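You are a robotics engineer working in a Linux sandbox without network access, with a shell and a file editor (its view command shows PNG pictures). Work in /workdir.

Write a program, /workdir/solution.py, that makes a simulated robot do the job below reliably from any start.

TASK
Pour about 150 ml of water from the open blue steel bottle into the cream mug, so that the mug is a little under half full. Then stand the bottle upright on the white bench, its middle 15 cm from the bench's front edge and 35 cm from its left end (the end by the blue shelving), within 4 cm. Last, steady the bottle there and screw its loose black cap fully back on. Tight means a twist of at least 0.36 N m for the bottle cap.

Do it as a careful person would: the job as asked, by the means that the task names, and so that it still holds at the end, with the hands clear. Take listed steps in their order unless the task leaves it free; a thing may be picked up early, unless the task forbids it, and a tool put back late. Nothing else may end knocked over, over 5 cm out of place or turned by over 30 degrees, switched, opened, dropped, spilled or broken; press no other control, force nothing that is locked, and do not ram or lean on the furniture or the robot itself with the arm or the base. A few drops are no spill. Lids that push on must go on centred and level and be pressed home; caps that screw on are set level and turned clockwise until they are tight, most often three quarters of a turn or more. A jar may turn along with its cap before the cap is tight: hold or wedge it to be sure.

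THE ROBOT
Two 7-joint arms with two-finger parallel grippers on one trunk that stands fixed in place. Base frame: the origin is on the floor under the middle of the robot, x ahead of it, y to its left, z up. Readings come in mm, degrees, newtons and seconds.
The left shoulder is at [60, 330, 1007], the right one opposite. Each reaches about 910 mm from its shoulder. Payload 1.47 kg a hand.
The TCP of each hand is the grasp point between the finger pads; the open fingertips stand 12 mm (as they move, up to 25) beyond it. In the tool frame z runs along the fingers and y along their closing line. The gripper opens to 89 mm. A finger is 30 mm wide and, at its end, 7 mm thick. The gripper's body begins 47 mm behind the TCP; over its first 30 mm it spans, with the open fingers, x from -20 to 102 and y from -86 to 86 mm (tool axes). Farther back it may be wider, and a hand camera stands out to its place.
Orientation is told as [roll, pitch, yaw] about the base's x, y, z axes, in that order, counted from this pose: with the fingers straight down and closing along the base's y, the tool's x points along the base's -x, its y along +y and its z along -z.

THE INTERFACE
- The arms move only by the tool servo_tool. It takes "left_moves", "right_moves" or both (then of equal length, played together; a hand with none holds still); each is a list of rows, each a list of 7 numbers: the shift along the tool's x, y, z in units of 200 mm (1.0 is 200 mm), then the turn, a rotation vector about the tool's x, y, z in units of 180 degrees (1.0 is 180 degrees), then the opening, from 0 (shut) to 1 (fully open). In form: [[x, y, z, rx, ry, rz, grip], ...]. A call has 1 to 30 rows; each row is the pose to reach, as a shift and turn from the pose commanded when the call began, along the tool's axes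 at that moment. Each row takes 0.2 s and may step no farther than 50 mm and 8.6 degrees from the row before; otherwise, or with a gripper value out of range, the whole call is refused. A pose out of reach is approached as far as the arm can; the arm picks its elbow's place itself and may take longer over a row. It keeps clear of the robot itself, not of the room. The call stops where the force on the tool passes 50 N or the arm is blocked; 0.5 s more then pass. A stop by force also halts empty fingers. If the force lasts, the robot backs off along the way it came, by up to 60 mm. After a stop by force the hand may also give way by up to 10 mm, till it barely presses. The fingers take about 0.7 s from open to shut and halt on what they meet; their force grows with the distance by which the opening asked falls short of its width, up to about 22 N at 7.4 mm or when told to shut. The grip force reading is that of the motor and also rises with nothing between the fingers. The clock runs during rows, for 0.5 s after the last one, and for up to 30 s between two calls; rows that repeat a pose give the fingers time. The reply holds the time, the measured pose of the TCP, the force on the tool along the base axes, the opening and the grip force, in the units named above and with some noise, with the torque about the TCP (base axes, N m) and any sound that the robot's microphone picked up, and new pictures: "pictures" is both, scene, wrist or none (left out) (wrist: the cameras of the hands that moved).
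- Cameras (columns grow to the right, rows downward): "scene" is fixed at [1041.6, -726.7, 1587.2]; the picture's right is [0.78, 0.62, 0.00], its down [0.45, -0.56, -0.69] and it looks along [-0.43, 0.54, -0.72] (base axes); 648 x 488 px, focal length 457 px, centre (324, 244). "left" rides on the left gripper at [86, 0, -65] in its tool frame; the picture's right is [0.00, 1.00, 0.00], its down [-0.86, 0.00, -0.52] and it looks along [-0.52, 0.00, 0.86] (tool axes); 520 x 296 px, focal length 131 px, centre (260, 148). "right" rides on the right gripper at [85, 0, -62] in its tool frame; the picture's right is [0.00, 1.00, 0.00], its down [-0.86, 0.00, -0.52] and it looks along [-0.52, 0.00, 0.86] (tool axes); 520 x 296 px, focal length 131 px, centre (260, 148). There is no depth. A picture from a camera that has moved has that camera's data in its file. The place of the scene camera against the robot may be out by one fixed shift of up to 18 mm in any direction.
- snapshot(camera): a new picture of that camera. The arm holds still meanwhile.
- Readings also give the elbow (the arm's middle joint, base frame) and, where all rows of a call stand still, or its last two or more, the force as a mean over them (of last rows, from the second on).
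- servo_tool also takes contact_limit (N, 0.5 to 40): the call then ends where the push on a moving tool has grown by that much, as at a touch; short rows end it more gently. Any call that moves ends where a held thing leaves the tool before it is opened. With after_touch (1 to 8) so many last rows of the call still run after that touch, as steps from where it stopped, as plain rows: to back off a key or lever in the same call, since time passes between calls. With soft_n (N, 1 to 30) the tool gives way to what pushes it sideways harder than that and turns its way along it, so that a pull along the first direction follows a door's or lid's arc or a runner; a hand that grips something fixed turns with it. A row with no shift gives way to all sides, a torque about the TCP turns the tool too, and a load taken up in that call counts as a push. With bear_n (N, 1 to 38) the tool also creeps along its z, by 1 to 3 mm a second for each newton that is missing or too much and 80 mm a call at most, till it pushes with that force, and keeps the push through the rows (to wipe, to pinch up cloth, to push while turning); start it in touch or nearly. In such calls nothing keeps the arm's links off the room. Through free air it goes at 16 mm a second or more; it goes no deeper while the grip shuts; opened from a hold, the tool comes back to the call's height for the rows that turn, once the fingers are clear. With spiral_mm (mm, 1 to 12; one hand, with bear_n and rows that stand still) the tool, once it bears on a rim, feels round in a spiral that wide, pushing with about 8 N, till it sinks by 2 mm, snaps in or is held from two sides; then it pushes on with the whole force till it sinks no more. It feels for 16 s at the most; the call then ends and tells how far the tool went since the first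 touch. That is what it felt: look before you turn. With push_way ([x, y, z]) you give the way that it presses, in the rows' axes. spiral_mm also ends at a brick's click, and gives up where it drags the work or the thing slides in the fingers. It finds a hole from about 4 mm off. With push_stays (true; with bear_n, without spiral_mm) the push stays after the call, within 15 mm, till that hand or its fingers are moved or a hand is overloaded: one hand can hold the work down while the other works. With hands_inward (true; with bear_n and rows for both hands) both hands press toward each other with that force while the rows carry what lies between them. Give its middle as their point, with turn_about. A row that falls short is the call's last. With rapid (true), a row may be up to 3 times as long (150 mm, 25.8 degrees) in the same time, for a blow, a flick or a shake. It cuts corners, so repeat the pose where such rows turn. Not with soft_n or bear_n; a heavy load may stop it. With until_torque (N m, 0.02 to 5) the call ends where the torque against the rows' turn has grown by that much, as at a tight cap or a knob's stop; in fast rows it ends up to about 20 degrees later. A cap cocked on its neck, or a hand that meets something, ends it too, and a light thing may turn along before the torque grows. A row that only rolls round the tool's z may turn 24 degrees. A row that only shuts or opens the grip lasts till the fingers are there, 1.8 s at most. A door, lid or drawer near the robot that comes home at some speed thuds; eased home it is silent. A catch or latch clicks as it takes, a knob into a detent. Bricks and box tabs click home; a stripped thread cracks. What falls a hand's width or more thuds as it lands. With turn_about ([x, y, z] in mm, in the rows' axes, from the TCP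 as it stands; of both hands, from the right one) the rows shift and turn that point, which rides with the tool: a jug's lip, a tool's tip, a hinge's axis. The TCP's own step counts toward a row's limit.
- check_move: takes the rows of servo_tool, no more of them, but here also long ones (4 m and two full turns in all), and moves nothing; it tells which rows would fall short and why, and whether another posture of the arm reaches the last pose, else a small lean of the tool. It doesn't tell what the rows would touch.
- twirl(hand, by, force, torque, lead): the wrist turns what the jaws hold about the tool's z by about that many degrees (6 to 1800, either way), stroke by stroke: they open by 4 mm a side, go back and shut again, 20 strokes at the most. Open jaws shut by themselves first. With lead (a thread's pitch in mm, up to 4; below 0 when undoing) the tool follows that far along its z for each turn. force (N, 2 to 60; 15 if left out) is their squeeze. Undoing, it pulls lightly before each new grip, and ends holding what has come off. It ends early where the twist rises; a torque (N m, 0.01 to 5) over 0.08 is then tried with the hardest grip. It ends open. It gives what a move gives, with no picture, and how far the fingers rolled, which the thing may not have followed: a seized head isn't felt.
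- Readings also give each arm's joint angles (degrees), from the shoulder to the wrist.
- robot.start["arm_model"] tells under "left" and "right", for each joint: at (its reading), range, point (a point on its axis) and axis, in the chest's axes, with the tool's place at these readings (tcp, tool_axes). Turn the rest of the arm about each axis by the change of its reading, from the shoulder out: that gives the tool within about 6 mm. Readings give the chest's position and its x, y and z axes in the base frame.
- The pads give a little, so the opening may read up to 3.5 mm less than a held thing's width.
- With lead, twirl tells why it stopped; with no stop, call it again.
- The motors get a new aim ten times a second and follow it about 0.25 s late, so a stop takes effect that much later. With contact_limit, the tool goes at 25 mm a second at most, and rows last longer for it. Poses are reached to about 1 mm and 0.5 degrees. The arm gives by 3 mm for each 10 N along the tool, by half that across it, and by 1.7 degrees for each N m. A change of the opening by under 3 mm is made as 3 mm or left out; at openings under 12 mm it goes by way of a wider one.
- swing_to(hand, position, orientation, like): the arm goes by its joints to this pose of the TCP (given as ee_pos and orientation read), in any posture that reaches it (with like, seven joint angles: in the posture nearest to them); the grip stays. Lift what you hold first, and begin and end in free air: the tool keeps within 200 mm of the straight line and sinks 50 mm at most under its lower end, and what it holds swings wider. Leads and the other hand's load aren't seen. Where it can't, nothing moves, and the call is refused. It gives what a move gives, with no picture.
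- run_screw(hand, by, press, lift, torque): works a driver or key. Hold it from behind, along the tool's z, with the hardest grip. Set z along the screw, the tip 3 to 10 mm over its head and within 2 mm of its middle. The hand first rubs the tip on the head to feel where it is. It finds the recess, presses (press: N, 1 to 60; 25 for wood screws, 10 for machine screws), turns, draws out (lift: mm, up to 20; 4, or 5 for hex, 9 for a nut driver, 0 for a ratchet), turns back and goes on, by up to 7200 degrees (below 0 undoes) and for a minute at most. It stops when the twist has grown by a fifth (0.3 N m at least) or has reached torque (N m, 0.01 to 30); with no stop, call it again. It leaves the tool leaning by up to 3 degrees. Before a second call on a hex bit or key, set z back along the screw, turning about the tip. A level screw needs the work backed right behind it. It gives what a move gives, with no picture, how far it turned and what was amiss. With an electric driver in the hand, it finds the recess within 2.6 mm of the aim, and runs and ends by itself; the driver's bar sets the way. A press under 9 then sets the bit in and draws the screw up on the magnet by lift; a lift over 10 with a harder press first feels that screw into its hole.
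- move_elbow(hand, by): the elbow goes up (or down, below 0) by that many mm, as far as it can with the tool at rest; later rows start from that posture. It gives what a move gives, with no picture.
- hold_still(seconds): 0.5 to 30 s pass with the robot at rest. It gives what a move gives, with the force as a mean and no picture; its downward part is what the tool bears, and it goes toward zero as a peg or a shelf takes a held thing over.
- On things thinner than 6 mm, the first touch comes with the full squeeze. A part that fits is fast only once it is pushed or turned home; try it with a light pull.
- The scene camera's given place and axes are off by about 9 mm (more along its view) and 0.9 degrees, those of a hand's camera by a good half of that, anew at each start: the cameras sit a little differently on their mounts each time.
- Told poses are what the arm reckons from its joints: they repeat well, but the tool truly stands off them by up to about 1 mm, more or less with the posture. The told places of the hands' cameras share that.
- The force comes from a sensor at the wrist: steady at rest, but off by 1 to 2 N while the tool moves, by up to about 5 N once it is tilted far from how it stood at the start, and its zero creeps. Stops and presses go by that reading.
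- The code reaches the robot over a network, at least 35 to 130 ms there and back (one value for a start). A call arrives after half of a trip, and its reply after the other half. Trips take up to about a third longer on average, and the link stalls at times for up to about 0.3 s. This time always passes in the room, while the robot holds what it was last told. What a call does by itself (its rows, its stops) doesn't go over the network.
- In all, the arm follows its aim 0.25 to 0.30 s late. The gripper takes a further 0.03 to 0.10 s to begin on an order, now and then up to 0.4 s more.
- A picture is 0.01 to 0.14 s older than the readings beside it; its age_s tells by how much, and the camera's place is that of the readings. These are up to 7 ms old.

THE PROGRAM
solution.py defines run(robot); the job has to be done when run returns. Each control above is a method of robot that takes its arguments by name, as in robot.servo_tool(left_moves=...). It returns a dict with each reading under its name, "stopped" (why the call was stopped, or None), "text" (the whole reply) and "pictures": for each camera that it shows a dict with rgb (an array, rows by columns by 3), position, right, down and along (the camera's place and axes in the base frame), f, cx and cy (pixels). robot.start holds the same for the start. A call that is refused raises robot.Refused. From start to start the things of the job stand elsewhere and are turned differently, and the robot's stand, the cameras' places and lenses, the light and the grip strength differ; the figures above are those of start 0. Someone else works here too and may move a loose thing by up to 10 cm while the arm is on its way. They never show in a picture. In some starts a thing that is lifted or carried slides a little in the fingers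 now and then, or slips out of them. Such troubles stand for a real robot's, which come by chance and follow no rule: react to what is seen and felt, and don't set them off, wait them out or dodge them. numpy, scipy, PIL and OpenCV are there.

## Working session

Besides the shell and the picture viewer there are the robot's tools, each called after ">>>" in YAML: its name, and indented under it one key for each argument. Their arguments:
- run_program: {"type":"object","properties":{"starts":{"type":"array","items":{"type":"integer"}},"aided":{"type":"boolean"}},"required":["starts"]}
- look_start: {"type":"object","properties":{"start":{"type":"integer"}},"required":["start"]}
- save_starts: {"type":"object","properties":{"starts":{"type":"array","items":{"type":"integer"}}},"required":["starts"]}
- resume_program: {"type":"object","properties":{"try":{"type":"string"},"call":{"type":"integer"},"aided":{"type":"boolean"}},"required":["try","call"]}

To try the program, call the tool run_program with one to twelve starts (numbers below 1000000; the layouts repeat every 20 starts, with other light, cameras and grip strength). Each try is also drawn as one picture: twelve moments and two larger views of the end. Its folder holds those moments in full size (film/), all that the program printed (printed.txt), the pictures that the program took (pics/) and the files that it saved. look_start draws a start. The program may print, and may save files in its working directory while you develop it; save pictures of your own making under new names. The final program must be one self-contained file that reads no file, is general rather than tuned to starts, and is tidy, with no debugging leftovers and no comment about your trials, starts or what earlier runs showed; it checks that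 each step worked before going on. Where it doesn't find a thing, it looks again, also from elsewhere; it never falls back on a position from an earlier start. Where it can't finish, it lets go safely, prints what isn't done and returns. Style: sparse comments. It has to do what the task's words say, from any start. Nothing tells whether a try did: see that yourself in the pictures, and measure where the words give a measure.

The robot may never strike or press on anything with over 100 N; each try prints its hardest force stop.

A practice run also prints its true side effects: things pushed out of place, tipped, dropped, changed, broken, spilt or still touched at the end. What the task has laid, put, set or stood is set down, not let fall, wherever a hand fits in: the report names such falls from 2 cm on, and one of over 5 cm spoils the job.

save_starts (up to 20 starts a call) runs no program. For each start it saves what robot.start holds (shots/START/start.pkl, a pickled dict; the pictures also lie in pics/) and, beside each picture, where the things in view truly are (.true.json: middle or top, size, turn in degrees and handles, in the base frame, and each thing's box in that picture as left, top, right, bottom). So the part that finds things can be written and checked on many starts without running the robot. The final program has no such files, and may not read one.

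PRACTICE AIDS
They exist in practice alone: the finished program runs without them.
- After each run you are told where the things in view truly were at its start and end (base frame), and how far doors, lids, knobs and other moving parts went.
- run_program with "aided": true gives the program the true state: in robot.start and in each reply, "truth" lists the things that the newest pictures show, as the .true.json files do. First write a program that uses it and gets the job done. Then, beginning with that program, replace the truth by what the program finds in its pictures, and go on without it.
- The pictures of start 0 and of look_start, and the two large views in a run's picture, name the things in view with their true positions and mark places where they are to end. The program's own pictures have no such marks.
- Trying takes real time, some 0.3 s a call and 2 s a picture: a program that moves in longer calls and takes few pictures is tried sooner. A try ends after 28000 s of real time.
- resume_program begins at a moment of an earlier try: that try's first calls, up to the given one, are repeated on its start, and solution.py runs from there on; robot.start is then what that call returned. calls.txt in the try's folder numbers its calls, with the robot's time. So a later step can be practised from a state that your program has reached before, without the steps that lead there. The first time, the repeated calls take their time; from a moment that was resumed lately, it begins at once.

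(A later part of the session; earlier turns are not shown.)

>>> run_program:
  starts: [0,1]
  aided: true

```text
start 0: the program ran to its end; ended at 260 s after 193 calls; force stops 0; side effects: none; picture: runs/011_start0/film.png
truly, at the start (base frame, mm): steel water bottle middle [591.0, -17.0, 866.0], turned 102.0 degrees; mug middle [576.0, -208.0, 807.0], turned -16.0 degrees; white bench front top [635.0, -20.0, 760.0], turned -90.0 degrees; bottle cap middle [570.0, 100.0, 769.0], turned -90.0 degrees
truly, at the end (base frame, mm): steel water bottle middle [650.0, 200.0, 866.0], turned 131.0 degrees; mug middle [576.0, -208.0, 807.0], turned -16.0 degrees; white bench front top [635.0, -20.0, 760.0], turned -90.0 degrees; bottle cap middle [650.0, 200.0, 967.0], turned -46.0 degrees; nail brush middle [805.0, 200.0, 777.0], turned -66.0 degrees; sponge middle [808.0, 340.0, 776.0]; sticker backing card middle [815.0, 60.0, 761.0], turned -90.0 degrees
truly, parts that move: detector switch slides from 0 (shut) to 16 (open) mm: 0 at the start, 0 to 0 on the way, 0 at the end; boot tongue turns from 0 (shut) to 75 (open) degrees: -0 at the start, -0 to -0 on the way, -0 at the end
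tour left 5
tour right 5
survey 39.8 [591. -17. 760.] [ 576. -208.  760.] [570. 100. 760.]
   costs [('left', 0.46), ('right', 0.81)]
take left 0.5 11.8 [  20.9    8.8   42.9  120.7 -103.6   81.9  127.4]
weight 480.0 [3.87, 3.86, 3.94] -0.9
   in hand bottle [-10.8   0.4  -0.1] tilt 1 gap 75.2
to mug 0.2 1.0 12.0 [547.2 -72.1 912.3]
   in hand bottle [-11.    0.8  -0.1] tilt 0 gap 75.2
   in hand bottle [-11.1  -0.    0.4] tilt 40 gap 75.2
   in hand bottle [-11.3  -0.7  -0.2] tilt 72 gap 75.2
   in hand bottle [-11.2   0.2  -0.1] tilt 79 gap 75.2
poured 146.9 fill 309.0 prior 325.9 rate 49.3 140.6
   in hand bottle [-11.5   1.    0.4] tilt 0 gap 75.2
to spot 0.1 47.6 [649.  200.4 913. ]
   in hand bottle [-11.3   0.4   0.5] tilt 1 gap 75.2
down [1.1 0.1 0.3] 150.3
   costs [('left', 0.69)]
cap left 0.3 [ 26.  -11.1  -1.5 106.9  -0.3  84.2 124.5]
   in hand cap [ 0.2 -0.8 16.9] tilt 0 gap 45.6
   in hand cap [ 0.3 -0.9 17.2] tilt 0 gap 45.6
steady 0.4 -3.1 [  20.9   51.4   65.    86.5 -136.3   94.8  107. ]
neck 0.0 -120.0 [[16.9 26.7 -6.3 74.   2.9 79.4 70.8]]
   in hand cap [-0.6  0.4 17.6] tilt 0 gap 45.6
pressed [ -0.3  -0.3 -12. ] 208.5
twirl [  0.4  -0.5 -14.7] the twist at the wrist rose to the torque asked for 267.0 4 67.5 None 234.7
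twirl [  0.8   0.  -14.4] the twist at the wrist rose to the torque asked for 1.0 2 67.2 None 246.7
end {'name': 'bottle cap', 'centre': [650.0, 200.0, 967.0], 'size': [46.0, 46.0, 18.0], 'yaw': -46.0, 'tilt': 0, 'foot_top_z': [958.0, 976.0]} 260.1

start 1: the program ran to its end; ended at 254 s after 187 calls; force stops 0; side effects: none; picture: runs/011_start1/film.png
truly, at the start (base frame, mm): steel water bottle middle [618.0, -125.0, 866.0], turned -135.0 degrees; mug middle [681.0, -431.0, 807.0], turned -3.0 degrees; white bench front top [635.0, -70.0, 760.0], turned -90.0 degrees; bottle cap middle [570.0, 50.0, 769.0], turned -90.0 degrees
truly, at the end (base frame, mm): steel water bottle middle [649.0, 150.0, 866.0], turned -111.0 degrees; mug middle [681.0, -431.0, 807.0], turned -3.0 degrees; bottle cap middle [649.0, 150.0, 967.0], turned 8.0 degrees; nail brush middle [805.0, 150.0, 777.0], turned -66.0 degrees; detector switch middle [868.0, 0.0, 796.0], slid to 0.0 (shut 0.0, open 16.0); sticker backing card middle [815.0, 10.0, 761.0], turned -90.0 degrees; pen middle [810.0, -110.0, 765.0], turned -10.0 degrees; sponge middle [808.0, 290.0, 776.0]
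truly, parts that move: detector switch slides from 0 (shut) to 16 (open) mm: 0 at the start, 0 to 0 on the way, 0 at the end; boot tongue turns from 0 (shut) to 75 (open) degrees: -0 at the start, -0 to -0 on the way, -0 at the end; count key slides from 0 (shut) to 6 (open) mm: -0 at the start, -0 to -0 on the way, -0 at the end; zero key slides from 0 (shut) to 6 (open) mm: -0 at the start, -0 to -0 on the way, -0 at the end
tour left 5
tour right 5
survey 38.7 [ 618. -125.  760.] [ 681. -431.  760.] [570.  50. 760.]
   costs [('right', 0.44)]
take right 0.4 65.2 [  42.7    0.9  -54.   127.8   99.    79.9 -129.1]
weight 483.0 [4.96, 5.05, 4.87] 0.1
   in hand bottle [-11.4   0.1   0.2] tilt 0 gap 74.1
to mug 0.3 1.0 65.3 [ 555.  -373.2  912.9]
   in hand bottle [-11.8  -0.    0. ] tilt 0 gap 74.1
   in hand bottle [-11.2  -0.6  -0.2] tilt 40 gap 74.1
   in hand bottle [-11.7  -0.    0.5] tilt 71 gap 74.1
   in hand bottle [-11.5  -0.4  -0.1] tilt 77 gap 74.1
poured 142.2 fill 345.2 prior 329.5 rate 39.4 129.0
   in hand bottle [-11.4  -0.3  -0.1] tilt 1 gap 74.1
to spot 0.1 84.1 [650.3 150.1 912.9]
   in hand bottle [-11.7   0.1  -0.4] tilt 0 gap 74.1
down [ 0.2 -0.1 -0.2] 142.2
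   costs [('left', 0.47)]
cap left 0.2 [  8.1  -8.4  18.8 103.7   2.7  84.2  26.5]
   in hand cap [-0.3  0.2 16.7] tilt 0 gap 45.6
   in hand cap [-0.4 -0.1 16.9] tilt 0 gap 45.6
steady 0.4 84.1 [ -23.1   40.3   57.8   92.7   77.2   45.9 -121.9]
neck 0.0 -175.0 [[ 8.8 30.  12.2 69.4 -6.1 81.1 25.3]]
   in hand cap [ 0.3 -0.1 16.9] tilt 1 gap 45.6
pressed [  0.4   0.4 -11.5] 202.4
twirl [  0.4   1.  -13.1] the twist at the wrist rose to the torque asked for 267.0 4 67.5 None 228.5
twirl [ -0.    0.6 -12.6] the twist at the wrist rose to the torque asked for 1.0 2 67.5 None 240.6
end {'name': 'bottle cap', 'centre': [649.0, 150.0, 967.0], 'size': [46.0, 46.0, 18.0], 'yaw': 8.0, 'tilt': 0, 'foot_top_z': [958.0, 976.0]} 253.6
```

>>> run_program:
  starts: [2,3,4,5,6,7,8,9,10,11,12,13]
  aided: true

```text
start 2: the program ran to its end; ended at 281 s after 204 calls; force stops 0; side effects: none; picture: runs/012_start2/film.png
truly, at the start (base frame, mm): steel water bottle middle [632.0, 78.0, 866.0], turned -147.0 degrees; mug middle [555.0, -202.0, 807.0], turned -30.0 degrees; white bench front top [585.0, -20.0, 760.0], turned -90.0 degrees; bottle cap middle [520.0, 100.0, 769.0], turned -90.0 degrees
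truly, at the end (base frame, mm): steel water bottle middle [601.0, 200.0, 866.0], turned -136.0 degrees; mug middle [555.0, -202.0, 807.0], turned -30.0 degrees; white bench front top [585.0, -20.0, 760.0], turned -90.0 degrees; bottle cap middle [601.0, 200.0, 968.0], turned -38.0 degrees; nail brush middle [755.0, 200.0, 777.0], turned -66.0 degrees; sponge middle [758.0, 340.0, 776.0]; sticker backing card middle [765.0, 60.0, 761.0], turned -90.0 degrees
truly, parts that move: boot tongue turns from 0 (shut) to 75 (open) degrees: -0 at the start, -0 to -0 on the way, -0 at the end; detector switch slides from 0 (shut) to 16 (open) mm: 0 at the start, 0 to 0 on the way, 0 at the end
tour left 5
tour right 5
survey 41.9 [632.  78. 760.] [ 555. -202.  760.] [520. 100. 760.]
   costs [('left', 0.46), ('right', 0.65)]
take left 0.5 36.2 [ 38.7  21.1  20.7 103.3 -93.7  97.7 123.2]
weight 486.0 [4.65, 4.71, 4.78] -0.1
   in hand bottle [-11.9   0.4  -0.6] tilt 0 gap 75.2
to mug 0.2 1.0 13.8 [522.4 -66.9 913.4]
   in hand bottle [-12.4  -0.2   0.3] tilt 0 gap 75.2
   in hand bottle [-11.7  -0.2  -0.9] tilt 40 gap 75.2
   in hand bottle [-11.9  -0.2  -0. ] tilt 72 gap 75.2
   in hand bottle [-12.5  -0.1   0.1] tilt 78 gap 75.2
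poured 145.1 fill 330.2 prior 332.1 rate 41.0 159.6
   in hand bottle [-12.6   0.4   0.1] tilt 0 gap 75.2
to spot 0.1 46.5 [599.6 200.2 914.1]
   in hand bottle [-11.7  -0.3  -0.6] tilt 0 gap 75.2
down [ 0.2 -0.   0.4] 169.3
   costs [('left', 0.65)]
cap left 0.3 [ 45.4 -18.4 -15.4 113.   -4.8  84.8 131.2]
   in hand cap [-0.8  0.4 17.3] tilt 0 gap 45.5
   in hand cap [-0.1  0.3 17.2] tilt 0 gap 45.5
steady 0.4 -0.6 [  19.3   45.2   66.4   96.2 -131.6   96.8  111.2]
neck 0.0 -120.3 [[ 37.5  17.5 -28.5  89.7   8.5  75.   67.6]]
   in hand cap [-0.1  0.4 17.6] tilt 0 gap 45.5
pressed [  0.6   0.1 -11.9] 229.4
twirl [  0.   -0.5 -14.5] the twist at the wrist rose to the torque asked for 255.0 4 67.5 None 255.9
twirl [  0.1  -0.7 -14.2] the twist at the wrist rose to the torque asked for 1.0 2 67.5 None 268.2
end {'name': 'bottle cap', 'centre': [601.0, 200.0, 968.0], 'size': [46.0, 46.0, 18.0], 'yaw': -38.0, 'tilt': 0, 'foot_top_z': [959.0, 977.0]} 281.1

start 3: the program crashed; ended at 203 s after 173 calls; force stops 0; side effects: bottle/cap on the floor; picture: runs/012_start3/film.png
truly, at the start (base frame, mm): steel water bottle middle [645.0, -23.0, 866.0], turned -150.0 degrees; mug middle [660.0, -174.0, 807.0], turned -39.0 degrees; white bench front top [635.0, -20.0, 760.0], turned -90.0 degrees; bottle cap middle [570.0, 100.0, 769.0], turned -90.0 degrees
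truly, at the end (base frame, mm): steel water bottle middle [651.0, 200.0, 866.0], turned -117.0 degrees; mug middle [660.0, -174.0, 807.0], turned -39.0 degrees; white bench front top [635.0, -20.0, 760.0], turned -90.0 degrees
truly, parts that move: detector switch slides from 0 (shut) to 16 (open) mm: 0 at the start, 0 to 0 on the way, 0 at the end; boot tongue turns from 0 (shut) to 75 (open) degrees: -0 at the start, -0 to -0 on the way, -0 at the end
65, 5.75, 5.73] 0.7
   in hand bottle [-11.8   0.2  -0. ] tilt 0 gap 73.1
to mug 0.2 1.0 13.9 [626.6 -39.4 913.3]
   in hand bottle [-11.8   0.3   0.1] tilt 0 gap 73.1
   in hand bottle [-11.4  -0.3   0.1] tilt 40 gap 73.1
   in hand bottle [-11.1   0.3  -0.2] tilt 70 gap 73.1
   in hand bottle [-10.9   0.4  -0.2] tilt 78 gap 72.8
poured 147.7 fill 340.7 prior 344.8 rate 39.4 157.4
   in hand bottle [-11.8   0.5   0.1] tilt 0 gap 72.8
to spot 0.1 47.6 [649.6 200.3 913.3]
   in hand bottle [-11.5   0.7  -0.7] tilt 0 gap 72.8
down [ 0.7 -0.4  0. ] 166.5
   costs [('left', 0.75)]
cap left 0.3 [ 26.  -11.1  -1.5 106.9  -0.3  84.2 124.6]
   in hand cap [ 1.1 -0.1 17.3] tilt 0 gap 45.5
   in hand cap [ 0.3 -0.2 18.1] tilt 0 gap 45.5
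steady 0.4 -3.1 [  29.    42.6   49.2   85.3 -124.8   87.1  112.4]
SETBACK swing_to was refused: it found no way there; nothing moved 199.8
not standing {'name': 'bottle cap', 'centre': [446.0, 376.0, 1082.0], 'size': [46.0, 46.0, 18.0], 'yaw': -89.0, 'tilt': 0, 'foot_top_z': [1073.0, 1091.0]}
now [651. 200. 760.] [ 660. -174.  760.] None
Traceback (most recent call last):
  File "solution.py", line 1020, in do
    self.screw_cap(*self.take_cap())
    ~~~~~~~~~~~~~~^^^^^^^^^^^^^^^^^^
  File "solution.py", line 955, in screw_cap
    self.grip_bottle(other, way, STEADY_HOLD)
    ~~~~~~~~~~~~~~~~^^^^^^^^^^^^^^^^^^^^^^^^^
  File "solution.py", line 759, in grip_bottle
    self.go(arm, plan)
    ~~~~~~~^^^^^^^^^^^
  File "solution.py", line 619, in go
    arm.swing(plan["posture"])
    ~~~~~~~~~^^^^^^^^^^^^^^^^^
  File "solution.py", line 446, in swing
    reply = self.link.call("swing_to", hand=self.hand, position=p[0].tolist(),
  File "solution.py", line 367, in call
    raise Setback(f"{name} was refused: {refusal}") from None
<run_path>.Setback: swing_to was refused: it found no way there; nothing moved

During handling of the above exception, another exception occurred:

Traceback (most recent call last):
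  File "solution.py", line 1028, in run
    Job(robot).do()
    ~~~~~~~~~~~~~^^
  File "solution.py", line 1024, in do
    self.recover()
    ~~~~~~~~~~~~^^
  File "solution.py", line 1007, in recover
    raise RuntimeError("lost")
RuntimeError: lost

start 4: the program ran to its end; ended at 285 s after 209 calls; force stops 0; side effects: none; picture: runs/012_start4/film.png
truly, at the start (base frame, mm): steel water bottle middle [775.0, -38.0, 866.0], turned -87.0 degrees; mug middle [677.0, -182.0, 807.0], turned 96.0 degrees; white bench front top [685.0, -70.0, 760.0], turned -90.0 degrees
truly, at the end (base frame, mm): steel water bottle middle [698.0, 150.0, 866.0], turned -84.0 degrees; mug middle [677.0, -182.0, 807.0], turned 96.0 degrees; white bench front top [685.0, -70.0, 760.0], turned -90.0 degrees; bottle cap middle [698.0, 150.0, 967.0], turned 41.0 degrees; nail brush middle [855.0, 150.0, 777.0], turned -66.0 degrees; sponge middle [858.0, 290.0, 776.0]; sticker backing card middle [865.0, 10.0, 761.0], turned -90.0 degrees
truly, parts that move: detector switch slides from 0 (shut) to 16 (open) mm: 0 at the start, 0 to 0 on the way, 0 at the end; boot tongue turns from 0 (shut) to 75 (open) degrees: -0 at the start, -0 to -0 on the way, -0 at the end
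tour left 5
tour right 5
survey 40.8 [775. -38. 760.] [ 677. -182.  760.] [620.  50. 760.]
   costs [('left', 0.76), ('right', 0.99)]
take left 0.8 -72.2 [  47.    53.1  -64.7   83.5  137.6   94.1 -105.9]
weight 492.0 [4.74, 4.68, 4.72] -0.2
   in hand bottle [-11.3  -0.   -0.2] tilt 0 gap 72.8
to mug 0.5 -1.0 -117.2 [ 553.7 -118.9 1007.8]
   in hand bottle [-11.4   0.5   0.2] tilt 0 gap 72.8
   in hand bottle [-11.8  -0.1  -0.1] tilt 40 gap 72.8
   in hand bottle [-11.8   0.2   0.1] tilt 71 gap 72.8
   in hand bottle [-11.1  -0.1   0.8] tilt 78 gap 72.8
poured 145.4 fill 320.2 prior 338.3 rate 44.7 159.9
   in hand bottle [-11.7   0.5  -0.1] tilt 0 gap 72.8
to spot 0.1 -75.7 [700.5 150.1 913.2]
   in hand bottle [-11.3   0.2   0. ] tilt 0 gap 72.8
down [ 0.  -0.3  0.4] 169.7
   costs [('left', 1.38)]
cap left 1.0 [ 72.2  -2.  -44.7  96.7  -1.4  84.7 -72.3]
   in hand cap [-0.3 -0.3 17.4] tilt 0 gap 45.5
   in hand cap [-0.1  0.4 17.8] tilt 1 gap 45.5
steady 0.4 -8.1 [ 87.6  43.4 -47.9  81.7 -76.9  47.7 118.4]
neck 0.6 115.0 [[ 31.8  52.  -44.4  40.2  33.7  96.1 -60.2]]
   in hand cap [-0.3  0.5 18. ] tilt 0 gap 45.5
pressed [ -0.1   0.1 -11.9] 231.7
twirl [ -0.6   0.4 -13.6] the twist at the wrist rose to the torque asked for 229.0 4 67.5 None 258.2
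twirl [ -1.5  -0.8 -13.2] the twist at the wrist rose to the torque asked for 1.0 2 67.5 None 270.3
end {'name': 'bottle cap', 'centre': [698.0, 150.0, 967.0], 'size': [46.0, 46.0, 18.0], 'yaw': 41.0, 'tilt': 0, 'foot_top_z': [958.0, 976.0]} 284.9

start 5: the program crashed; ended at 188 s after 157 calls; force stops 0; side effects: bottle/cap on the floor; picture: runs/012_start5/film.png
truly, at the start (base frame, mm): steel water bottle middle [782.0, 44.0, 866.0], turned 179.0 degrees; mug middle [622.0, -129.0, 807.0], turned 29.0 degrees; white bench front top [685.0, -20.0, 760.0], turned -90.0 degrees
truly, at the end (base frame, mm): steel water bottle middle [701.0, 198.0, 866.0], turned 169.0 degrees; mug middle [622.0, -129.0, 807.0], turned 29.0 degrees; white bench front top [685.0, -20.0, 760.0], turned -90.0 degrees
truly, parts that move: detector switch slides from 0 (shut) to 16 (open) mm: 0 at the start, 0 to 0 on the way, 0 at the end; boot tongue turns from 0 (shut) to 75 (open) degrees: -0 at the start, -0 to -0 on the way, -0 at the end
.43] 0.6
   in hand bottle [-11.4  -0.4  -0.4] tilt 0 gap 74.5
to mug 0.4 -1.0 -126.9 [ 510.8  -45.8 1007.9]
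   in hand bottle [-15.2   0.   -1.2] tilt 1 gap 72.9
   in hand bottle [-15.7  -0.8  -0.6] tilt 39 gap 72.9
   in hand bottle [-15.3  -0.9  -0.8] tilt 72 gap 72.9
   in hand bottle [-15.2  -0.6  -0.4] tilt 77 gap 72.9
poured 146.1 fill 352.1 prior 329.2 rate 41.4 140.2
   in hand bottle [-15.8   0.6  -1.2] tilt 1 gap 72.9
to spot 0.1 -86.5 [700.6 198.9 917.3]
   in hand bottle [-16.1  -0.1  -1.3] tilt 1 gap 72.9
down [ 0.5 -0.4 -0.2] 150.0
   costs [('left', 0.95)]
cap left 0.4 [ -18.8   -5.8   38.6  100.1    3.6   84.5 -140.7]
   in hand cap [ 0.3  0.6 17.4] tilt 0 gap 45.2
   in hand cap [-0.2  0.1 17.3] tilt 0 gap 45.2
steady 0.5 9.5 [  22.5   34.    39.8   91.1 -128.8   62.2  120.3]
SETBACK swing_to was refused: it found no way there; nothing moved 185.6
not standing {'name': 'bottle cap', 'centre': [462.0, 374.0, 1082.0], 'size': [46.0, 46.0, 18.0], 'yaw': 1.0, 'tilt': 0, 'foot_top_z': [1073.0, 1091.0]}
now [701. 198. 760.] [ 622. -129.  760.] None
Traceback (most recent call last):
  File "solution.py", line 1020, in do
    self.screw_cap(*self.take_cap())
    ~~~~~~~~~~~~~~^^^^^^^^^^^^^^^^^^
  File "solution.py", line 955, in screw_cap
    self.grip_bottle(other, way, STEADY_HOLD)
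    ~~~~~~~~~~~~~~~~^^^^^^^^^^^^^^^^^^^^^^^^^
  File "solution.py", line 759, in grip_bottle
    self.go(arm, plan)
    ~~~~~~~^^^^^^^^^^^
  File "solution.py", line 619, in go
    arm.swing(plan["posture"])
    ~~~~~~~~~^^^^^^^^^^^^^^^^^
  File "solution.py", line 446, in swing
    reply = self.link.call("swing_to", hand=self.hand, position=p[0].tolist(),
  File "solution.py", line 367, in call
    raise Setback(f"{name} was refused: {refusal}") from None
<run_path>.Setback: swing_to was refused: it found no way there; nothing moved

During handling of the above exception, another exception occurred:

Traceback (most recent call last):
  File "solution.py", line 1028, in run
    Job(robot).do()
    ~~~~~~~~~~~~~^^
  File "solution.py", line 1024, in do
    self.recover()
    ~~~~~~~~~~~~^^
  File "solution.py", line 1007, in recover
    raise RuntimeError("lost")
RuntimeError: lost

start 6: the program ran to its end; ended at 275 s after 192 calls; force stops 0; side effects: none; picture: runs/012_start6/film.png
truly, at the start (base frame, mm): steel water bottle middle [564.0, -194.0, 866.0], turned 103.0 degrees; mug middle [666.0, -200.0, 807.0], turned 89.0 degrees; white bench front top [635.0, -70.0, 760.0], turned -90.0 degrees
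truly, at the end (base frame, mm): steel water bottle middle [649.0, 149.0, 866.0], turned 129.0 degrees; mug middle [666.0, -200.0, 807.0], turned 89.0 degrees; white bench front top [635.0, -70.0, 760.0], turned -90.0 degrees; bottle cap middle [649.0, 149.0, 967.0], turned -57.0 degrees; nail brush middle [805.0, 150.0, 777.0], turned -66.0 degrees; sponge middle [808.0, 290.0, 776.0]; sticker backing card middle [815.0, 10.0, 761.0], turned -90.0 degrees
truly, parts that move: detector switch slides from 0 (shut) to 16 (open) mm: 0 at the start, 0 to 0 on the way, 0 at the end; boot tongue turns from 0 (shut) to 75 (open) degrees: -0 at the start, -0 to -0 on the way, -0 at the end
tour left 5
tour right 5
survey 41.5 [ 564. -194.  760.] [ 666. -200.  760.] [570.  50. 760.]
   costs [('left', 0.68), ('right', 1.54)]
take left 0.7 -1.1 [  46.4   23.5   27.6  101.4 -109.2   79.5  122.4]
weight 486.0 [4.75, 4.72, 4.71] -0.1
   in hand bottle [-11.    0.5  -0.6] tilt 0 gap 72.9
to mug 0.4 1.0 21.1 [ 616.6  -70.1 1007.5]
   in hand bottle [-11.3  -0.1  -0.8] tilt 0 gap 72.9
   in hand bottle [-10.6  -0.1  -0.8] tilt 40 gap 72.9
   in hand bottle [-11.2  -0.8  -1.2] tilt 71 gap 72.9
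   in hand bottle [-10.8  -0.7  -1. ] tilt 79 gap 72.9
poured 146.3 fill 314.5 prior 332.5 rate 46.1 148.8
   in hand bottle [-11.2  -0.2  -1. ] tilt 0 gap 72.9
to spot 0.1 43.0 [650.9 150.6 912.7]
   in hand bottle [-11.    0.6  -0.8] tilt 0 gap 72.9
down [ 0.  -0.5  0.2] 157.7
   costs [('left', 0.75)]
cap left 0.3 [ 31.   -7.9  -2.  103.7  -0.3  84.2 129. ]
   in hand cap [-0.6 -0.1 16.9] tilt 0 gap 45.6
   in hand cap [ 0.  -0.2 16.7] tilt 0 gap 45.6
steady 0.4 -5.9 [  14.2   45.5   66.3   95.8 -131.8   96.7  111. ]
neck 0.1 -120.2 [[22.2 29.6 -7.5 69.7  3.7 80.9 74.9]]
   in hand cap [-0.3 -0.4 17. ] tilt 0 gap 45.6
pressed [ -0.1  -0.  -11.5] 221.4
twirl [ -0.8  -0.6 -14.2] the twist at the wrist rose to the torque asked for 283.0 4 67.5 None 248.7
twirl [ -0.7  -0.2 -13.9] the twist at the wrist rose to the torque asked for 1.0 2 67.5 None 260.8
end {'name': 'bottle cap', 'centre': [649.0, 149.0, 967.0], 'size': [46.0, 46.0, 18.0], 'yaw': -57.0, 'tilt': 0, 'foot_top_z': [958.0, 976.0]} 274.9

start 7: the program crashed; ended at 200 s after 174 calls; force stops 0; side effects: bottle/cap on the floor; picture: runs/012_start7/film.png
truly, at the start (base frame, mm): steel water bottle middle [592.0, -77.0, 866.0], turned -163.0 degrees; mug middle [756.0, 98.0, 807.0], turned 71.0 degrees; white bench front top [685.0, 30.0, 760.0], turned -90.0 degrees
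truly, at the end (base frame, mm): steel water bottle middle [700.0, 251.0, 866.0], turned -167.0 degrees; mug middle [756.0, 98.0, 807.0], turned 71.0 degrees
truly, parts that move: boot tongue turns from 0 (shut) to 75 (open) degrees: -0 at the start, -0 to -0 on the way, -0 at the end; detector switch slides from 0 (shut) to 16 (open) mm: 0 at the start, 0 to 0 on the way, 0 at the end
0 [4.77, 4.85, 4.88] -0.1
   in hand bottle [-12.   -0.3  -0.1] tilt 0 gap 74.7
to mug 0.3 1.0 67.6 [628.2 150.8 913.5]
   in hand bottle [-11.7   0.1   0.7] tilt 0 gap 74.7
   in hand bottle [-12.   -0.1   0.7] tilt 40 gap 74.7
   in hand bottle [-11.9   0.3   0.3] tilt 71 gap 74.7
   in hand bottle [-11.7   0.1   0.5] tilt 77 gap 74.7
poured 150.0 fill 361.6 prior 341.1 rate 42.3 154.8
   in hand bottle [-12.2  -0.    0.1] tilt 0 gap 74.7
to spot 0.2 22.9 [699.9 249.9 913.7]
   in hand bottle [-12.7  -0.4  -0.2] tilt 1 gap 74.4
down [0.  0.5 0.5] 163.2
   costs [('left', 1.18)]
cap left 0.4 [ 12.9  -7.    4.6 102.8   0.6  84.2 137.3]
   in hand cap [-0.5  0.2 17.7] tilt 0 gap 45.3
   in hand cap [-0.1  0.2 18.3] tilt 0 gap 45.0
steady 0.8 12.2 [  23.1   43.7   46.9   81.7 -133.8   63.7  113.8]
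SETBACK swing_to was refused: it found no way there; nothing moved 197.4
not standing {'name': 'bottle cap', 'centre': [462.0, 390.0, 1081.0], 'size': [46.0, 46.0, 18.0], 'yaw': -87.0, 'tilt': 0, 'foot_top_z': [1072.0, 1090.0]}
now [700. 251. 760.] [756.  98. 760.] None
Traceback (most recent call last):
  File "solution.py", line 1020, in do
    self.screw_cap(*self.take_cap())
    ~~~~~~~~~~~~~~^^^^^^^^^^^^^^^^^^
  File "solution.py", line 955, in screw_cap
    self.grip_bottle(other, way, STEADY_HOLD)
    ~~~~~~~~~~~~~~~~^^^^^^^^^^^^^^^^^^^^^^^^^
  File "solution.py", line 759, in grip_bottle
    self.go(arm, plan)
    ~~~~~~~^^^^^^^^^^^
  File "solution.py", line 619, in go
    arm.swing(plan["posture"])
    ~~~~~~~~~^^^^^^^^^^^^^^^^^
  File "solution.py", line 446, in swing
    reply = self.link.call("swing_to", hand=self.hand, position=p[0].tolist(),
  File "solution.py", line 367, in call
    raise Setback(f"{name} was refused: {refusal}") from None
<run_path>.Setback: swing_to was refused: it found no way there; nothing moved

During handling of the above exception, another exception occurred:

Traceback (most recent call last):
  File "solution.py", line 1028, in run
    Job(robot).do()
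    ~~~~~~~~~~~~~^^
  File "solution.py", line 1024, in do
    self.recover()
    ~~~~~~~~~~~~^^
  File "solution.py", line 1007, in recover
    raise RuntimeError("lost")
RuntimeError: lost

start 8: the program ran to its end; ended at 296 s after 209 calls; force stops 0; side effects: none; picture: runs/012_start8/film.png
truly, at the start (base frame, mm): steel water bottle middle [519.0, 1.0, 866.0], turned -174.0 degrees; mug middle [513.0, -269.0, 807.0], turned -154.0 degrees; white bench front top [585.0, -20.0, 760.0], turned -90.0 degrees; bottle cap middle [520.0, 100.0, 769.0], turned -90.0 degrees
truly, at the end (base frame, mm): steel water bottle middle [600.0, 200.0, 866.0], turned -166.0 degrees; mug middle [513.0, -269.0, 807.0], turned -154.0 degrees; white bench front top [585.0, -20.0, 760.0], turned -90.0 degrees; bottle cap middle [600.0, 200.0, 967.0], turned -43.0 degrees; nail brush middle [755.0, 200.0, 777.0], turned -66.0 degrees; sponge middle [758.0, 340.0, 776.0]; sticker backing card middle [765.0, 60.0, 761.0], turned -90.0 degrees
truly, parts that move: detector switch slides from 0 (shut) to 16 (open) mm: 0 at the start, 0 to 0 on the way, 0 at the end; boot tongue turns from 0 (shut) to 75 (open) degrees: -0 at the start, -0 to -0 on the way, -0 at the end
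tour left 5
tour right 5
survey 39.6 [519.   1. 760.] [ 513. -269.  760.] [520. 100. 760.]
   costs [('left', 0.45), ('right', 0.61)]
take left 0.5 39.4 [ 40.5  33.4  42.2  92.7 -94.9 123.8 122.5]
weight 483.0 [4.52, 4.37, 4.42] -0.4
   in hand bottle [-14.4   0.6  -0. ] tilt 0 gap 74.7
to mug 0.2 1.0 16.6 [ 473.3 -135.6  915.9]
   in hand bottle [-14.3   0.5   0.3] tilt 0 gap 74.7
   in hand bottle [-13.5  -0.3   0. ] tilt 40 gap 74.7
   in hand bottle [-13.9   0.2   0.4] tilt 71 gap 74.7
   in hand bottle [-14.6  -0.3   0.2] tilt 78 gap 74.4
poured 148.5 fill 331.3 prior 329.7 rate 40.3 155.5
   in hand bottle [-14.4  -0.    0.6] tilt 0 gap 74.4
to spot 0.1 61.5 [599.7 199.4 915.9]
   in hand bottle [-14.2   0.   -0.1] tilt 0 gap 74.4
down [ 0.3 -0.2  0.5] 166.3
   costs [('left', 0.84)]
cap left 0.3 [ 45.4 -18.4 -15.4 113.   -4.8  84.8 131.2]
   in hand cap [-0.9 -0.3 17. ] tilt 0 gap 45.5
   in hand cap [-0.7  0.5 17. ] tilt 0 gap 45.5
steady 0.5 -0.6 [  19.3   45.2   66.4   96.2 -131.5   96.8  111.2]
neck 0.0 -120.0 [[ 37.4  17.4 -28.4  89.6   8.5  75.1  67.9]]
   in hand cap [-1.4  0.2 17. ] tilt 2 gap 45.1
pressed [0.1 0.3 0. ] 228.8
spiral [ -0.7   0.1 -12.1] stopped in row 12 (left hand): it sank and bears again, or is held from two sides; the commanded pose is now the measured one 241.7
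twirl [ -1.5  -0.5 -15.4] the twist at the wrist rose to the torque asked for 255.0 4 67.3 None 268.2
twirl [ -1.6  -1.2 -15.3] the twist at the wrist rose to the torque asked for 1.0 2 67.3 None 280.4
end {'name': 'bottle cap', 'centre': [600.0, 200.0, 967.0], 'size': [46.0, 46.0, 18.0], 'yaw': -43.0, 'tilt': 0, 'foot_top_z': [958.0, 976.0]} 296.2

start 9: the program ran to its end; ended at 273 s after 191 calls; force stops 0; side effects: none; picture: runs/012_start9/film.png
truly, at the start (base frame, mm): steel water bottle middle [720.0, -141.0, 866.0], turned 74.0 degrees; mug middle [688.0, -435.0, 807.0], turned -142.0 degrees; white bench front top [635.0, -20.0, 760.0], turned -90.0 degrees; bottle cap middle [570.0, 100.0, 769.0], turned -90.0 degrees
truly, at the end (base frame, mm): steel water bottle middle [650.0, 200.0, 866.0], turned 101.0 degrees; mug middle [688.0, -435.0, 807.0], turned -142.0 degrees; white bench front top [635.0, -20.0, 760.0], turned -90.0 degrees; bottle cap middle [650.0, 200.0, 967.0], turned 2.0 degrees; nail brush middle [805.0, 200.0, 777.0], turned -66.0 degrees; sponge middle [808.0, 340.0, 776.0]; sticker backing card middle [815.0, 60.0, 761.0], turned -90.0 degrees
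truly, parts that move: detector switch slides from 0 (shut) to 16 (open) mm: 0 at the start, 0 to 0 on the way, 0 at the end; boot tongue turns from 0 (shut) to 75 (open) degrees: -0 at the start, -0 to -0 on the way, -0 at the end; count key slides from 0 (shut) to 6 (open) mm: -0 at the start, -0 to -0 on the way, -0 at the end; zero key slides from 0 (shut) to 6 (open) mm: -0 at the start, -0 to -0 on the way, -0 at the end
tour left 5
tour right 5
survey 43.0 [ 720. -141.  760.] [ 688. -435.  760.] [570. 100. 760.]
   costs [('right', 0.78)]
take right 0.8 -44.0 [ 75.5  36.4 -43.   89.9 -72.1  72.4 117. ]
weight 494.0 [5.48, 5.59, 5.31] 0.5
   in hand bottle [-10.9   0.4   1. ] tilt 0 gap 75.3
to mug 0.5 -1.0 -88.7 [ 549.9 -437.1 1007.4]
   in hand bottle [-12.4  -0.1   0.2] tilt 0 gap 74.7
   in hand bottle [-13.2  -0.4  -0.4] tilt 40 gap 74.7
   in hand bottle [-12.1  -0.6  -0.1] tilt 71 gap 74.7
   in hand bottle [-12.4  -1.2   0.1] tilt 77 gap 74.7
poured 149.0 fill 359.8 prior 340.2 rate 37.1 141.4
   in hand bottle [-12.4   0.3  -0.1] tilt 1 gap 74.7
to spot 0.1 -3.0 [650.1 200.3 913.9]
   in hand bottle [-15.4   0.1  -1.3] tilt 1 gap 73.5
down [0.5 0.4 0.1] 156.3
   costs [('left', 0.45)]
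cap left 0.3 [-16.7 -14.1  35.3 106.9   8.1  84.8  17. ]
   in hand cap [-0.5 -0.1 17.3] tilt 0 gap 45.6
   in hand cap [-0.3  0.  18.3] tilt 0 gap 45.6
steady 0.3 -3.1 [ 85.5  38.  -34.8  83.  -86.   54.4 120. ]
neck 0.0 -175.1 [[-11.2  30.4  34.   73.3 -16.7  81.1  26.6]]
   in hand cap [-0.6  0.2 16.8] tilt 0 gap 45.6
pressed [  0.   -0.1 -10.9] 220.4
twirl [ -0.7  -0.1 -13.5] the twist at the wrist rose to the torque asked for 251.0 4 67.5 None 247.3
twirl [ -0.4  -0.8 -13.3] the twist at the wrist rose to the torque asked for 1.0 2 67.5 None 259.5
end {'name': 'bottle cap', 'centre': [650.0, 200.0, 967.0], 'size': [46.0, 46.0, 18.0], 'yaw': 2.0, 'tilt': 0, 'foot_top_z': [958.0, 976.0]} 272.6

start 10: the program ran to its end; ended at 297 s after 212 calls; force stops 0; side effects: spilled 49 ml or g; something was spilt; picture: runs/012_start10/film.png
truly, at the start (base frame, mm): steel water bottle middle [638.0, -61.0, 866.0], turned -3.0 degrees; mug middle [644.0, -201.0, 807.0], turned 168.0 degrees; white bench front top [635.0, 30.0, 760.0], turned -90.0 degrees; bottle cap middle [570.0, 150.0, 769.0], turned -90.0 degrees
truly, at the end (base frame, mm): steel water bottle middle [649.0, 251.0, 866.0], turned 41.0 degrees; mug middle [644.0, -201.0, 807.0], turned 168.0 degrees; white bench front top [635.0, 30.0, 760.0], turned -90.0 degrees; bottle cap middle [649.0, 251.0, 968.0], turned 2.0 degrees; nail brush middle [805.0, 250.0, 777.0], turned -66.0 degrees; sponge middle [808.0, 390.0, 776.0]; sticker backing card middle [815.0, 110.0, 761.0], turned -90.0 degrees; detector switch middle [868.0, 100.0, 796.0], slid to 0.0 (shut 0.0, open 16.0)
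truly, parts that move: boot tongue turns from 0 (shut) to 75 (open) degrees: -0 at the start, -0 to -0 on the way, -0 at the end; detector switch slides from 0 (shut) to 16 (open) mm: 0 at the start, 0 to 0 on the way, 0 at the end; count key slides from 0 (shut) to 6 (open) mm: -0 at the start, -0 to -0 on the way, -0 at the end; zero key slides from 0 (shut) to 6 (open) mm: -0 at the start, -0 to -0 on the way, -0 at the end
tour left 5
tour right 5
survey 40.2 [638. -61. 760.] [ 644. -201.  760.] [570. 150. 760.]
   costs [('left', 0.48), ('right', 0.84)]
take left 0.5 -4.1 [   4.9    7.8   48.7  121.4 -121.    61.4  132.5]
weight -12.0 [5.31, -2.25, -2.43] 0.3
   in hand bottle [-40.6  -0.8  -3.3] tilt 0 gap 75.3
to mug 0.2 1.0 -4.0 [657.  -63.8 942.1]
   in hand bottle [-41.2  -1.   -3.6] tilt 0 gap 75.3
   in hand bottle [-41.2  -0.6  -3.9] tilt 40 gap 75.3
   in hand bottle [-41.3   0.   -3.7] tilt 100 gap 75.3
   in hand bottle [-41.1   0.1  -7.5] tilt 96 gap 73.5
poured 0.0 fill 0.0 prior -175.1 rate 36.0 165.1
   in hand bottle [-40.5  -0.6  -7. ] tilt 1 gap 73.5
to spot 0.1 37.3 [655.9 253.8 942. ]
   in hand bottle [-40.3  -0.6  -7.7] tilt 1 gap 73.5
down [ 0.4 -0.1  1.1] 175.2
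   costs [('left', 0.79)]
cap left 0.3 [ 24.6 -13.8  -4.4 109.6  -1.1  84.2  40.4]
   in hand cap [ 0.4  0.  18.1] tilt 0 gap 45.3
   in hand cap [ 0.7 -0.5 17.6] tilt 0 gap 45.3
steady 0.5 14.5 [  27.5   34.    39.7   91.  -128.8   62.2  120.3]
neck 0.0 -155.3 [[ 16.9  25.4 -12.7  76.5   5.5  78.7  29. ]]
   in hand cap [ 0.4 -0.9 17.7] tilt 0 gap 45.3
pressed [  0.1   0.5 -11.3] 245.2
twirl [  0.4   0.7 -13.5] the twist at the wrist rose to the torque asked for 268.0 4 67.5 None 271.6
twirl [ -0.2   0.2 -13.2] the twist at the wrist rose to the torque asked for 1.0 2 67.5 None 283.7
end {'name': 'bottle cap', 'centre': [649.0, 251.0, 968.0], 'size': [46.0, 46.0, 18.0], 'yaw': 2.0, 'tilt': 0, 'foot_top_z': [959.0, 977.0]} 296.8

start 11: the program ran to its end; ended at 270 s after 190 calls; force stops 0; side effects: none; picture: runs/012_start11/film.png
truly, at the start (base frame, mm): steel water bottle middle [606.0, -52.0, 866.0], turned -40.0 degrees; mug middle [721.0, -200.0, 807.0], turned 88.0 degrees; white bench front top [635.0, -20.0, 760.0], turned -90.0 degrees
truly, at the end (base frame, mm): steel water bottle middle [650.0, 199.0, 866.0], turned -18.0 degrees; mug middle [721.0, -200.0, 807.0], turned 88.0 degrees; white bench front top [635.0, -20.0, 760.0], turned -90.0 degrees; bottle cap middle [650.0, 199.0, 968.0], turned -41.0 degrees; nail brush middle [805.0, 200.0, 777.0], turned -66.0 degrees; sponge middle [808.0, 340.0, 776.0]; sticker backing card middle [815.0, 60.0, 761.0], turned -90.0 degrees
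truly, parts that move: detector switch slides from 0 (shut) to 16 (open) mm: 0 at the start, 0 to 0 on the way, 0 at the end; boot tongue turns from 0 (shut) to 75 (open) degrees: -0 at the start, -0 to -0 on the way, -0 at the end; count key slides from 0 (shut) to 6 (open) mm: -0 at the start, -0 to -0 on the way, -0 at the end
tour left 5
tour right 5
survey 38.1 [606. -52. 760.] [ 721. -200.  760.] [570. 100. 760.]
   costs [('left', 0.44), ('right', 0.46)]
take left 0.4 25.0 [ 43.3  28.9  28.   94.3 -99.7  99.4 119.9]
weight 472.0 [4.95, 5.06, 4.88] 0.2
   in hand bottle [-11.6   0.4   0.6] tilt 0 gap 74.9
to mug 0.2 1.0 24.8 [662.3 -74.1 913.1]
   in hand bottle [-13.9   0.5  -0. ] tilt 0 gap 74.5
   in hand bottle [-13.7   0.1  -0.2] tilt 40 gap 74.5
   in hand bottle [-14.5  -0.7  -0.7] tilt 73 gap 74.5
   in hand bottle [-13.9  -0.9  -0.4] tilt 78 gap 74.5
poured 144.4 fill 337.0 prior 317.6 rate 44.3 130.6
   in hand bottle [-14.4   0.2  -0.1] tilt 0 gap 73.4
to spot 0.1 62.6 [649.9 200.2 915.9]
   in hand bottle [-14.9  -0.5   0.2] tilt 0 gap 73.4
down [-0.   0.2 -0.1] 139.7
   costs [('left', 0.74)]
cap left 0.3 [ 26.  -11.1  -1.5 107.   -0.3  84.1 124.5]
   in hand cap [-0.1  1.  17.5] tilt 0 gap 45.7
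   in hand cap [ 1.   0.5 16.9] tilt 1 gap 45.4
steady 0.4 -3.2 [  20.7   51.3   65.    86.7 -136.2   94.9  107.1]
neck 0.0 -120.0 [[16.3 26.8 -5.3 73.9  2.4 79.4 71.1]]
   in hand cap [ 0.9 -0.8 16.1] tilt 1 gap 45.4
pressed [ 0.4  0.  -0.4] 198.3
spiral [ -1.2   6.7 -11.2] None 217.2
twirl [-1.2  2.8 -9.1] the twist at the wrist rose to the torque asked for 267.0 4 67.3 None 244.5
twirl [-1.9  2.9 -8.1] the twist at the wrist rose to the torque asked for 1.0 2 67.3 None 256.5
end {'name': 'bottle cap', 'centre': [650.0, 199.0, 968.0], 'size': [46.0, 46.0, 18.0], 'yaw': -41.0, 'tilt': 0, 'foot_top_z': [959.0, 977.0]} 269.8

start 12: the program crashed; ended at 186 s after 156 calls; force stops 0; side effects: bottle/cap on the floor; picture: runs/012_start12/film.png
truly, at the start (base frame, mm): steel water bottle middle [662.0, 56.0, 866.0], turned -137.0 degrees; mug middle [556.0, -268.0, 807.0], turned 56.0 degrees; white bench front top [635.0, -20.0, 760.0], turned -90.0 degrees; bottle cap middle [570.0, 100.0, 769.0], turned -90.0 degrees
truly, at the end (base frame, mm): steel water bottle middle [653.0, 203.0, 866.0], turned -102.0 degrees; mug middle [556.0, -268.0, 807.0], turned 56.0 degrees; white bench front top [635.0, -20.0, 760.0], turned -90.0 degrees
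truly, parts that move: detector switch slides from 0 (shut) to 16 (open) mm: 0 at the start, 0 to 0 on the way, 0 at the end; boot tongue turns from 0 (shut) to 75 (open) degrees: -0 at the start, -0 to -0 on the way, -0 at the end
.8, 5.95, 5.92] 1.2
   in hand bottle [-11.4  -0.4   0.1] tilt 0 gap 74.5
to mug 0.2 1.0 12.9 [ 525.1 -133.4  912.9]
   in hand bottle [-13.3   0.2  -0.8] tilt 0 gap 73.5
   in hand bottle [-13.   -0.1  -0.7] tilt 40 gap 73.5
   in hand bottle [-13.    0.5  -0.3] tilt 72 gap 73.5
   in hand bottle [-16.9   0.1  -2.9] tilt 78 gap 72.8
poured 146.3 fill 332.8 prior 316.5 rate 42.5 139.6
   in hand bottle [-16.6  -0.   -3. ] tilt 2 gap 72.8
to spot 0.1 62.6 [651.4 202.7 918.1]
   in hand bottle [-16.2  -0.2  -3.2] tilt 2 gap 72.8
down [0.1 0.5 1.3] 150.0
   costs [('left', 0.82)]
cap left 0.3 [ 27.4 -11.1  -2.7 106.9  -0.5  84.2  44.7]
   in hand cap [ 0.1  0.1 17.2] tilt 0 gap 45.2
   in hand cap [ 0.2 -0.4 17.3] tilt 1 gap 45.2
steady 0.5 -3.1 [  29.4   43.2   49.1   84.3 -125.2   87.   112. ]
SETBACK swing_to was refused: it found no way there; nothing moved 183.4
not standing {'name': 'bottle cap', 'centre': [446.0, 376.0, 1081.0], 'size': [46.0, 46.0, 18.0], 'yaw': -43.0, 'tilt': 1, 'foot_top_z': [1072.0, 1090.0]}
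now [653. 203. 760.] [ 556. -268.  760.] None
Traceback (most recent call last):
  File "solution.py", line 1020, in do
    self.screw_cap(*self.take_cap())
    ~~~~~~~~~~~~~~^^^^^^^^^^^^^^^^^^
  File "solution.py", line 955, in screw_cap
    self.grip_bottle(other, way, STEADY_HOLD)
    ~~~~~~~~~~~~~~~~^^^^^^^^^^^^^^^^^^^^^^^^^
  File "solution.py", line 759, in grip_bottle
    self.go(arm, plan)
    ~~~~~~~^^^^^^^^^^^
  File "solution.py", line 619, in go
    arm.swing(plan["posture"])
    ~~~~~~~~~^^^^^^^^^^^^^^^^^
  File "solution.py", line 446, in swing
    reply = self.link.call("swing_to", hand=self.hand, position=p[0].tolist(),
  File "solution.py", line 367, in call
    raise Setback(f"{name} was refused: {refusal}") from None
<run_path>.Setback: swing_to was refused: it found no way there; nothing moved

During handling of the above exception, another exception occurred:

Traceback (most recent call last):
  File "solution.py", line 1028, in run
    Job(robot).do()
    ~~~~~~~~~~~~~^^
  File "solution.py", line 1024, in do
    self.recover()
    ~~~~~~~~~~~~^^
  File "solution.py", line 1007, in recover
    raise RuntimeError("lost")
RuntimeError: lost

start 13: the program ran to its end; ended at 295 s after 210 calls; force stops 0; side effects: none; picture: runs/012_start13/film.png
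truly, at the start (base frame, mm): steel water bottle middle [633.0, -191.0, 866.0], turned -10.0 degrees; mug middle [509.0, -178.0, 807.0], turned -4.0 degrees; white bench front top [585.0, -70.0, 760.0], turned -90.0 degrees; bottle cap middle [520.0, 50.0, 769.0], turned -90.0 degrees
truly, at the end (base frame, mm): steel water bottle middle [599.0, 150.0, 866.0], turned -19.0 degrees; mug middle [509.0, -178.0, 807.0], turned -4.0 degrees; white bench front top [585.0, -70.0, 760.0], turned -90.0 degrees; bottle cap middle [599.0, 150.0, 967.0], turned -2.0 degrees; nail brush middle [755.0, 150.0, 777.0], turned -66.0 degrees; sponge middle [758.0, 290.0, 776.0]; sticker backing card middle [765.0, 10.0, 761.0], turned -90.0 degrees
truly, parts that move: detector switch slides from 0 (shut) to 16 (open) mm: 0 at the start, 0 to 0 on the way, 0 at the end; boot tongue turns from 0 (shut) to 75 (open) degrees: -0 at the start, -0 to -0 on the way, -0 at the end; count key slides from 0 (shut) to 6 (open) mm: -0 at the start, -0 to -0 on the way, -0 at the end; zero key slides from 0 (shut) to 6 (open) mm: -0 at the start, -0 to -0 on the way, -0 at the end
tour left 5
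tour right 5
survey 40.6 [ 633. -191.  760.] [ 509. -178.  760.] [520.  50. 760.]
   costs [('left', 0.99), ('right', 2.35)]
take left 1.0 -87.3 [ -28.1   67.5   86.    93.2   33.2   24.4 -101.9]
weight 481.0 [4.82, 4.76, 4.63] -0.1
   in hand bottle [-11.9   0.1  -0.2] tilt 0 gap 73.3
to mug 0.5 -1.0 -132.2 [ 406.4  -85.1 1008.4]
   in hand bottle [-11.3   1.   -0.6] tilt 0 gap 73.3
   in hand bottle [-11.5  -0.4  -0.7] tilt 40 gap 73.3
   in hand bottle [-11.6   0.   -0. ] tilt 71 gap 73.3
   in hand bottle [-11.3   0.   -0.8] tilt 79 gap 73.3
poured 145.6 fill 310.7 prior 327.1 rate 45.1 162.7
   in hand bottle [-12.2   0.8  -0.3] tilt 0 gap 73.3
to spot 0.1 -93.4 [600.8 149.7 913.7]
   in hand bottle [-11.4  -0.   -0.2] tilt 1 gap 73.3
down [-0.3 -0.3  0.5] 172.3
   costs [('left', 0.91)]
cap left 0.5 [ -43.3  -31.7   55.2  108.5   25.6   90.8 -112.1]
   in hand cap [-0.1  0.3 17.9] tilt 0 gap 45.1
   in hand cap [-0.7  1.2 18.1] tilt 0 gap 45.1
steady 0.4 -3.4 [  13.    38.8   67.8  104.3 -126.3   97.3  115.2]
neck 0.1 60.0 [[-28.   31.3  63.   84.8 -27.9  80.9 -84. ]]
   in hand cap [-1.2  0.2 18.1] tilt 0 gap 45.1
pressed [  0.2  -0.6 -11.3] 234.0
twirl [  0.6  -0.7 -13.3] the twist at the wrist rose to the torque asked for 263.0 4 67.5 None 268.0
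twirl [  0.9  -1.1 -13.2] the twist at the wrist rose to the torque asked for 1.0 2 67.5 None 280.0
end {'name': 'bottle cap', 'centre': [599.0, 150.0, 967.0], 'size': [46.0, 46.0, 18.0], 'yaw': -2.0, 'tilt': 0, 'foot_top_z': [958.0, 976.0]} 294.9
```

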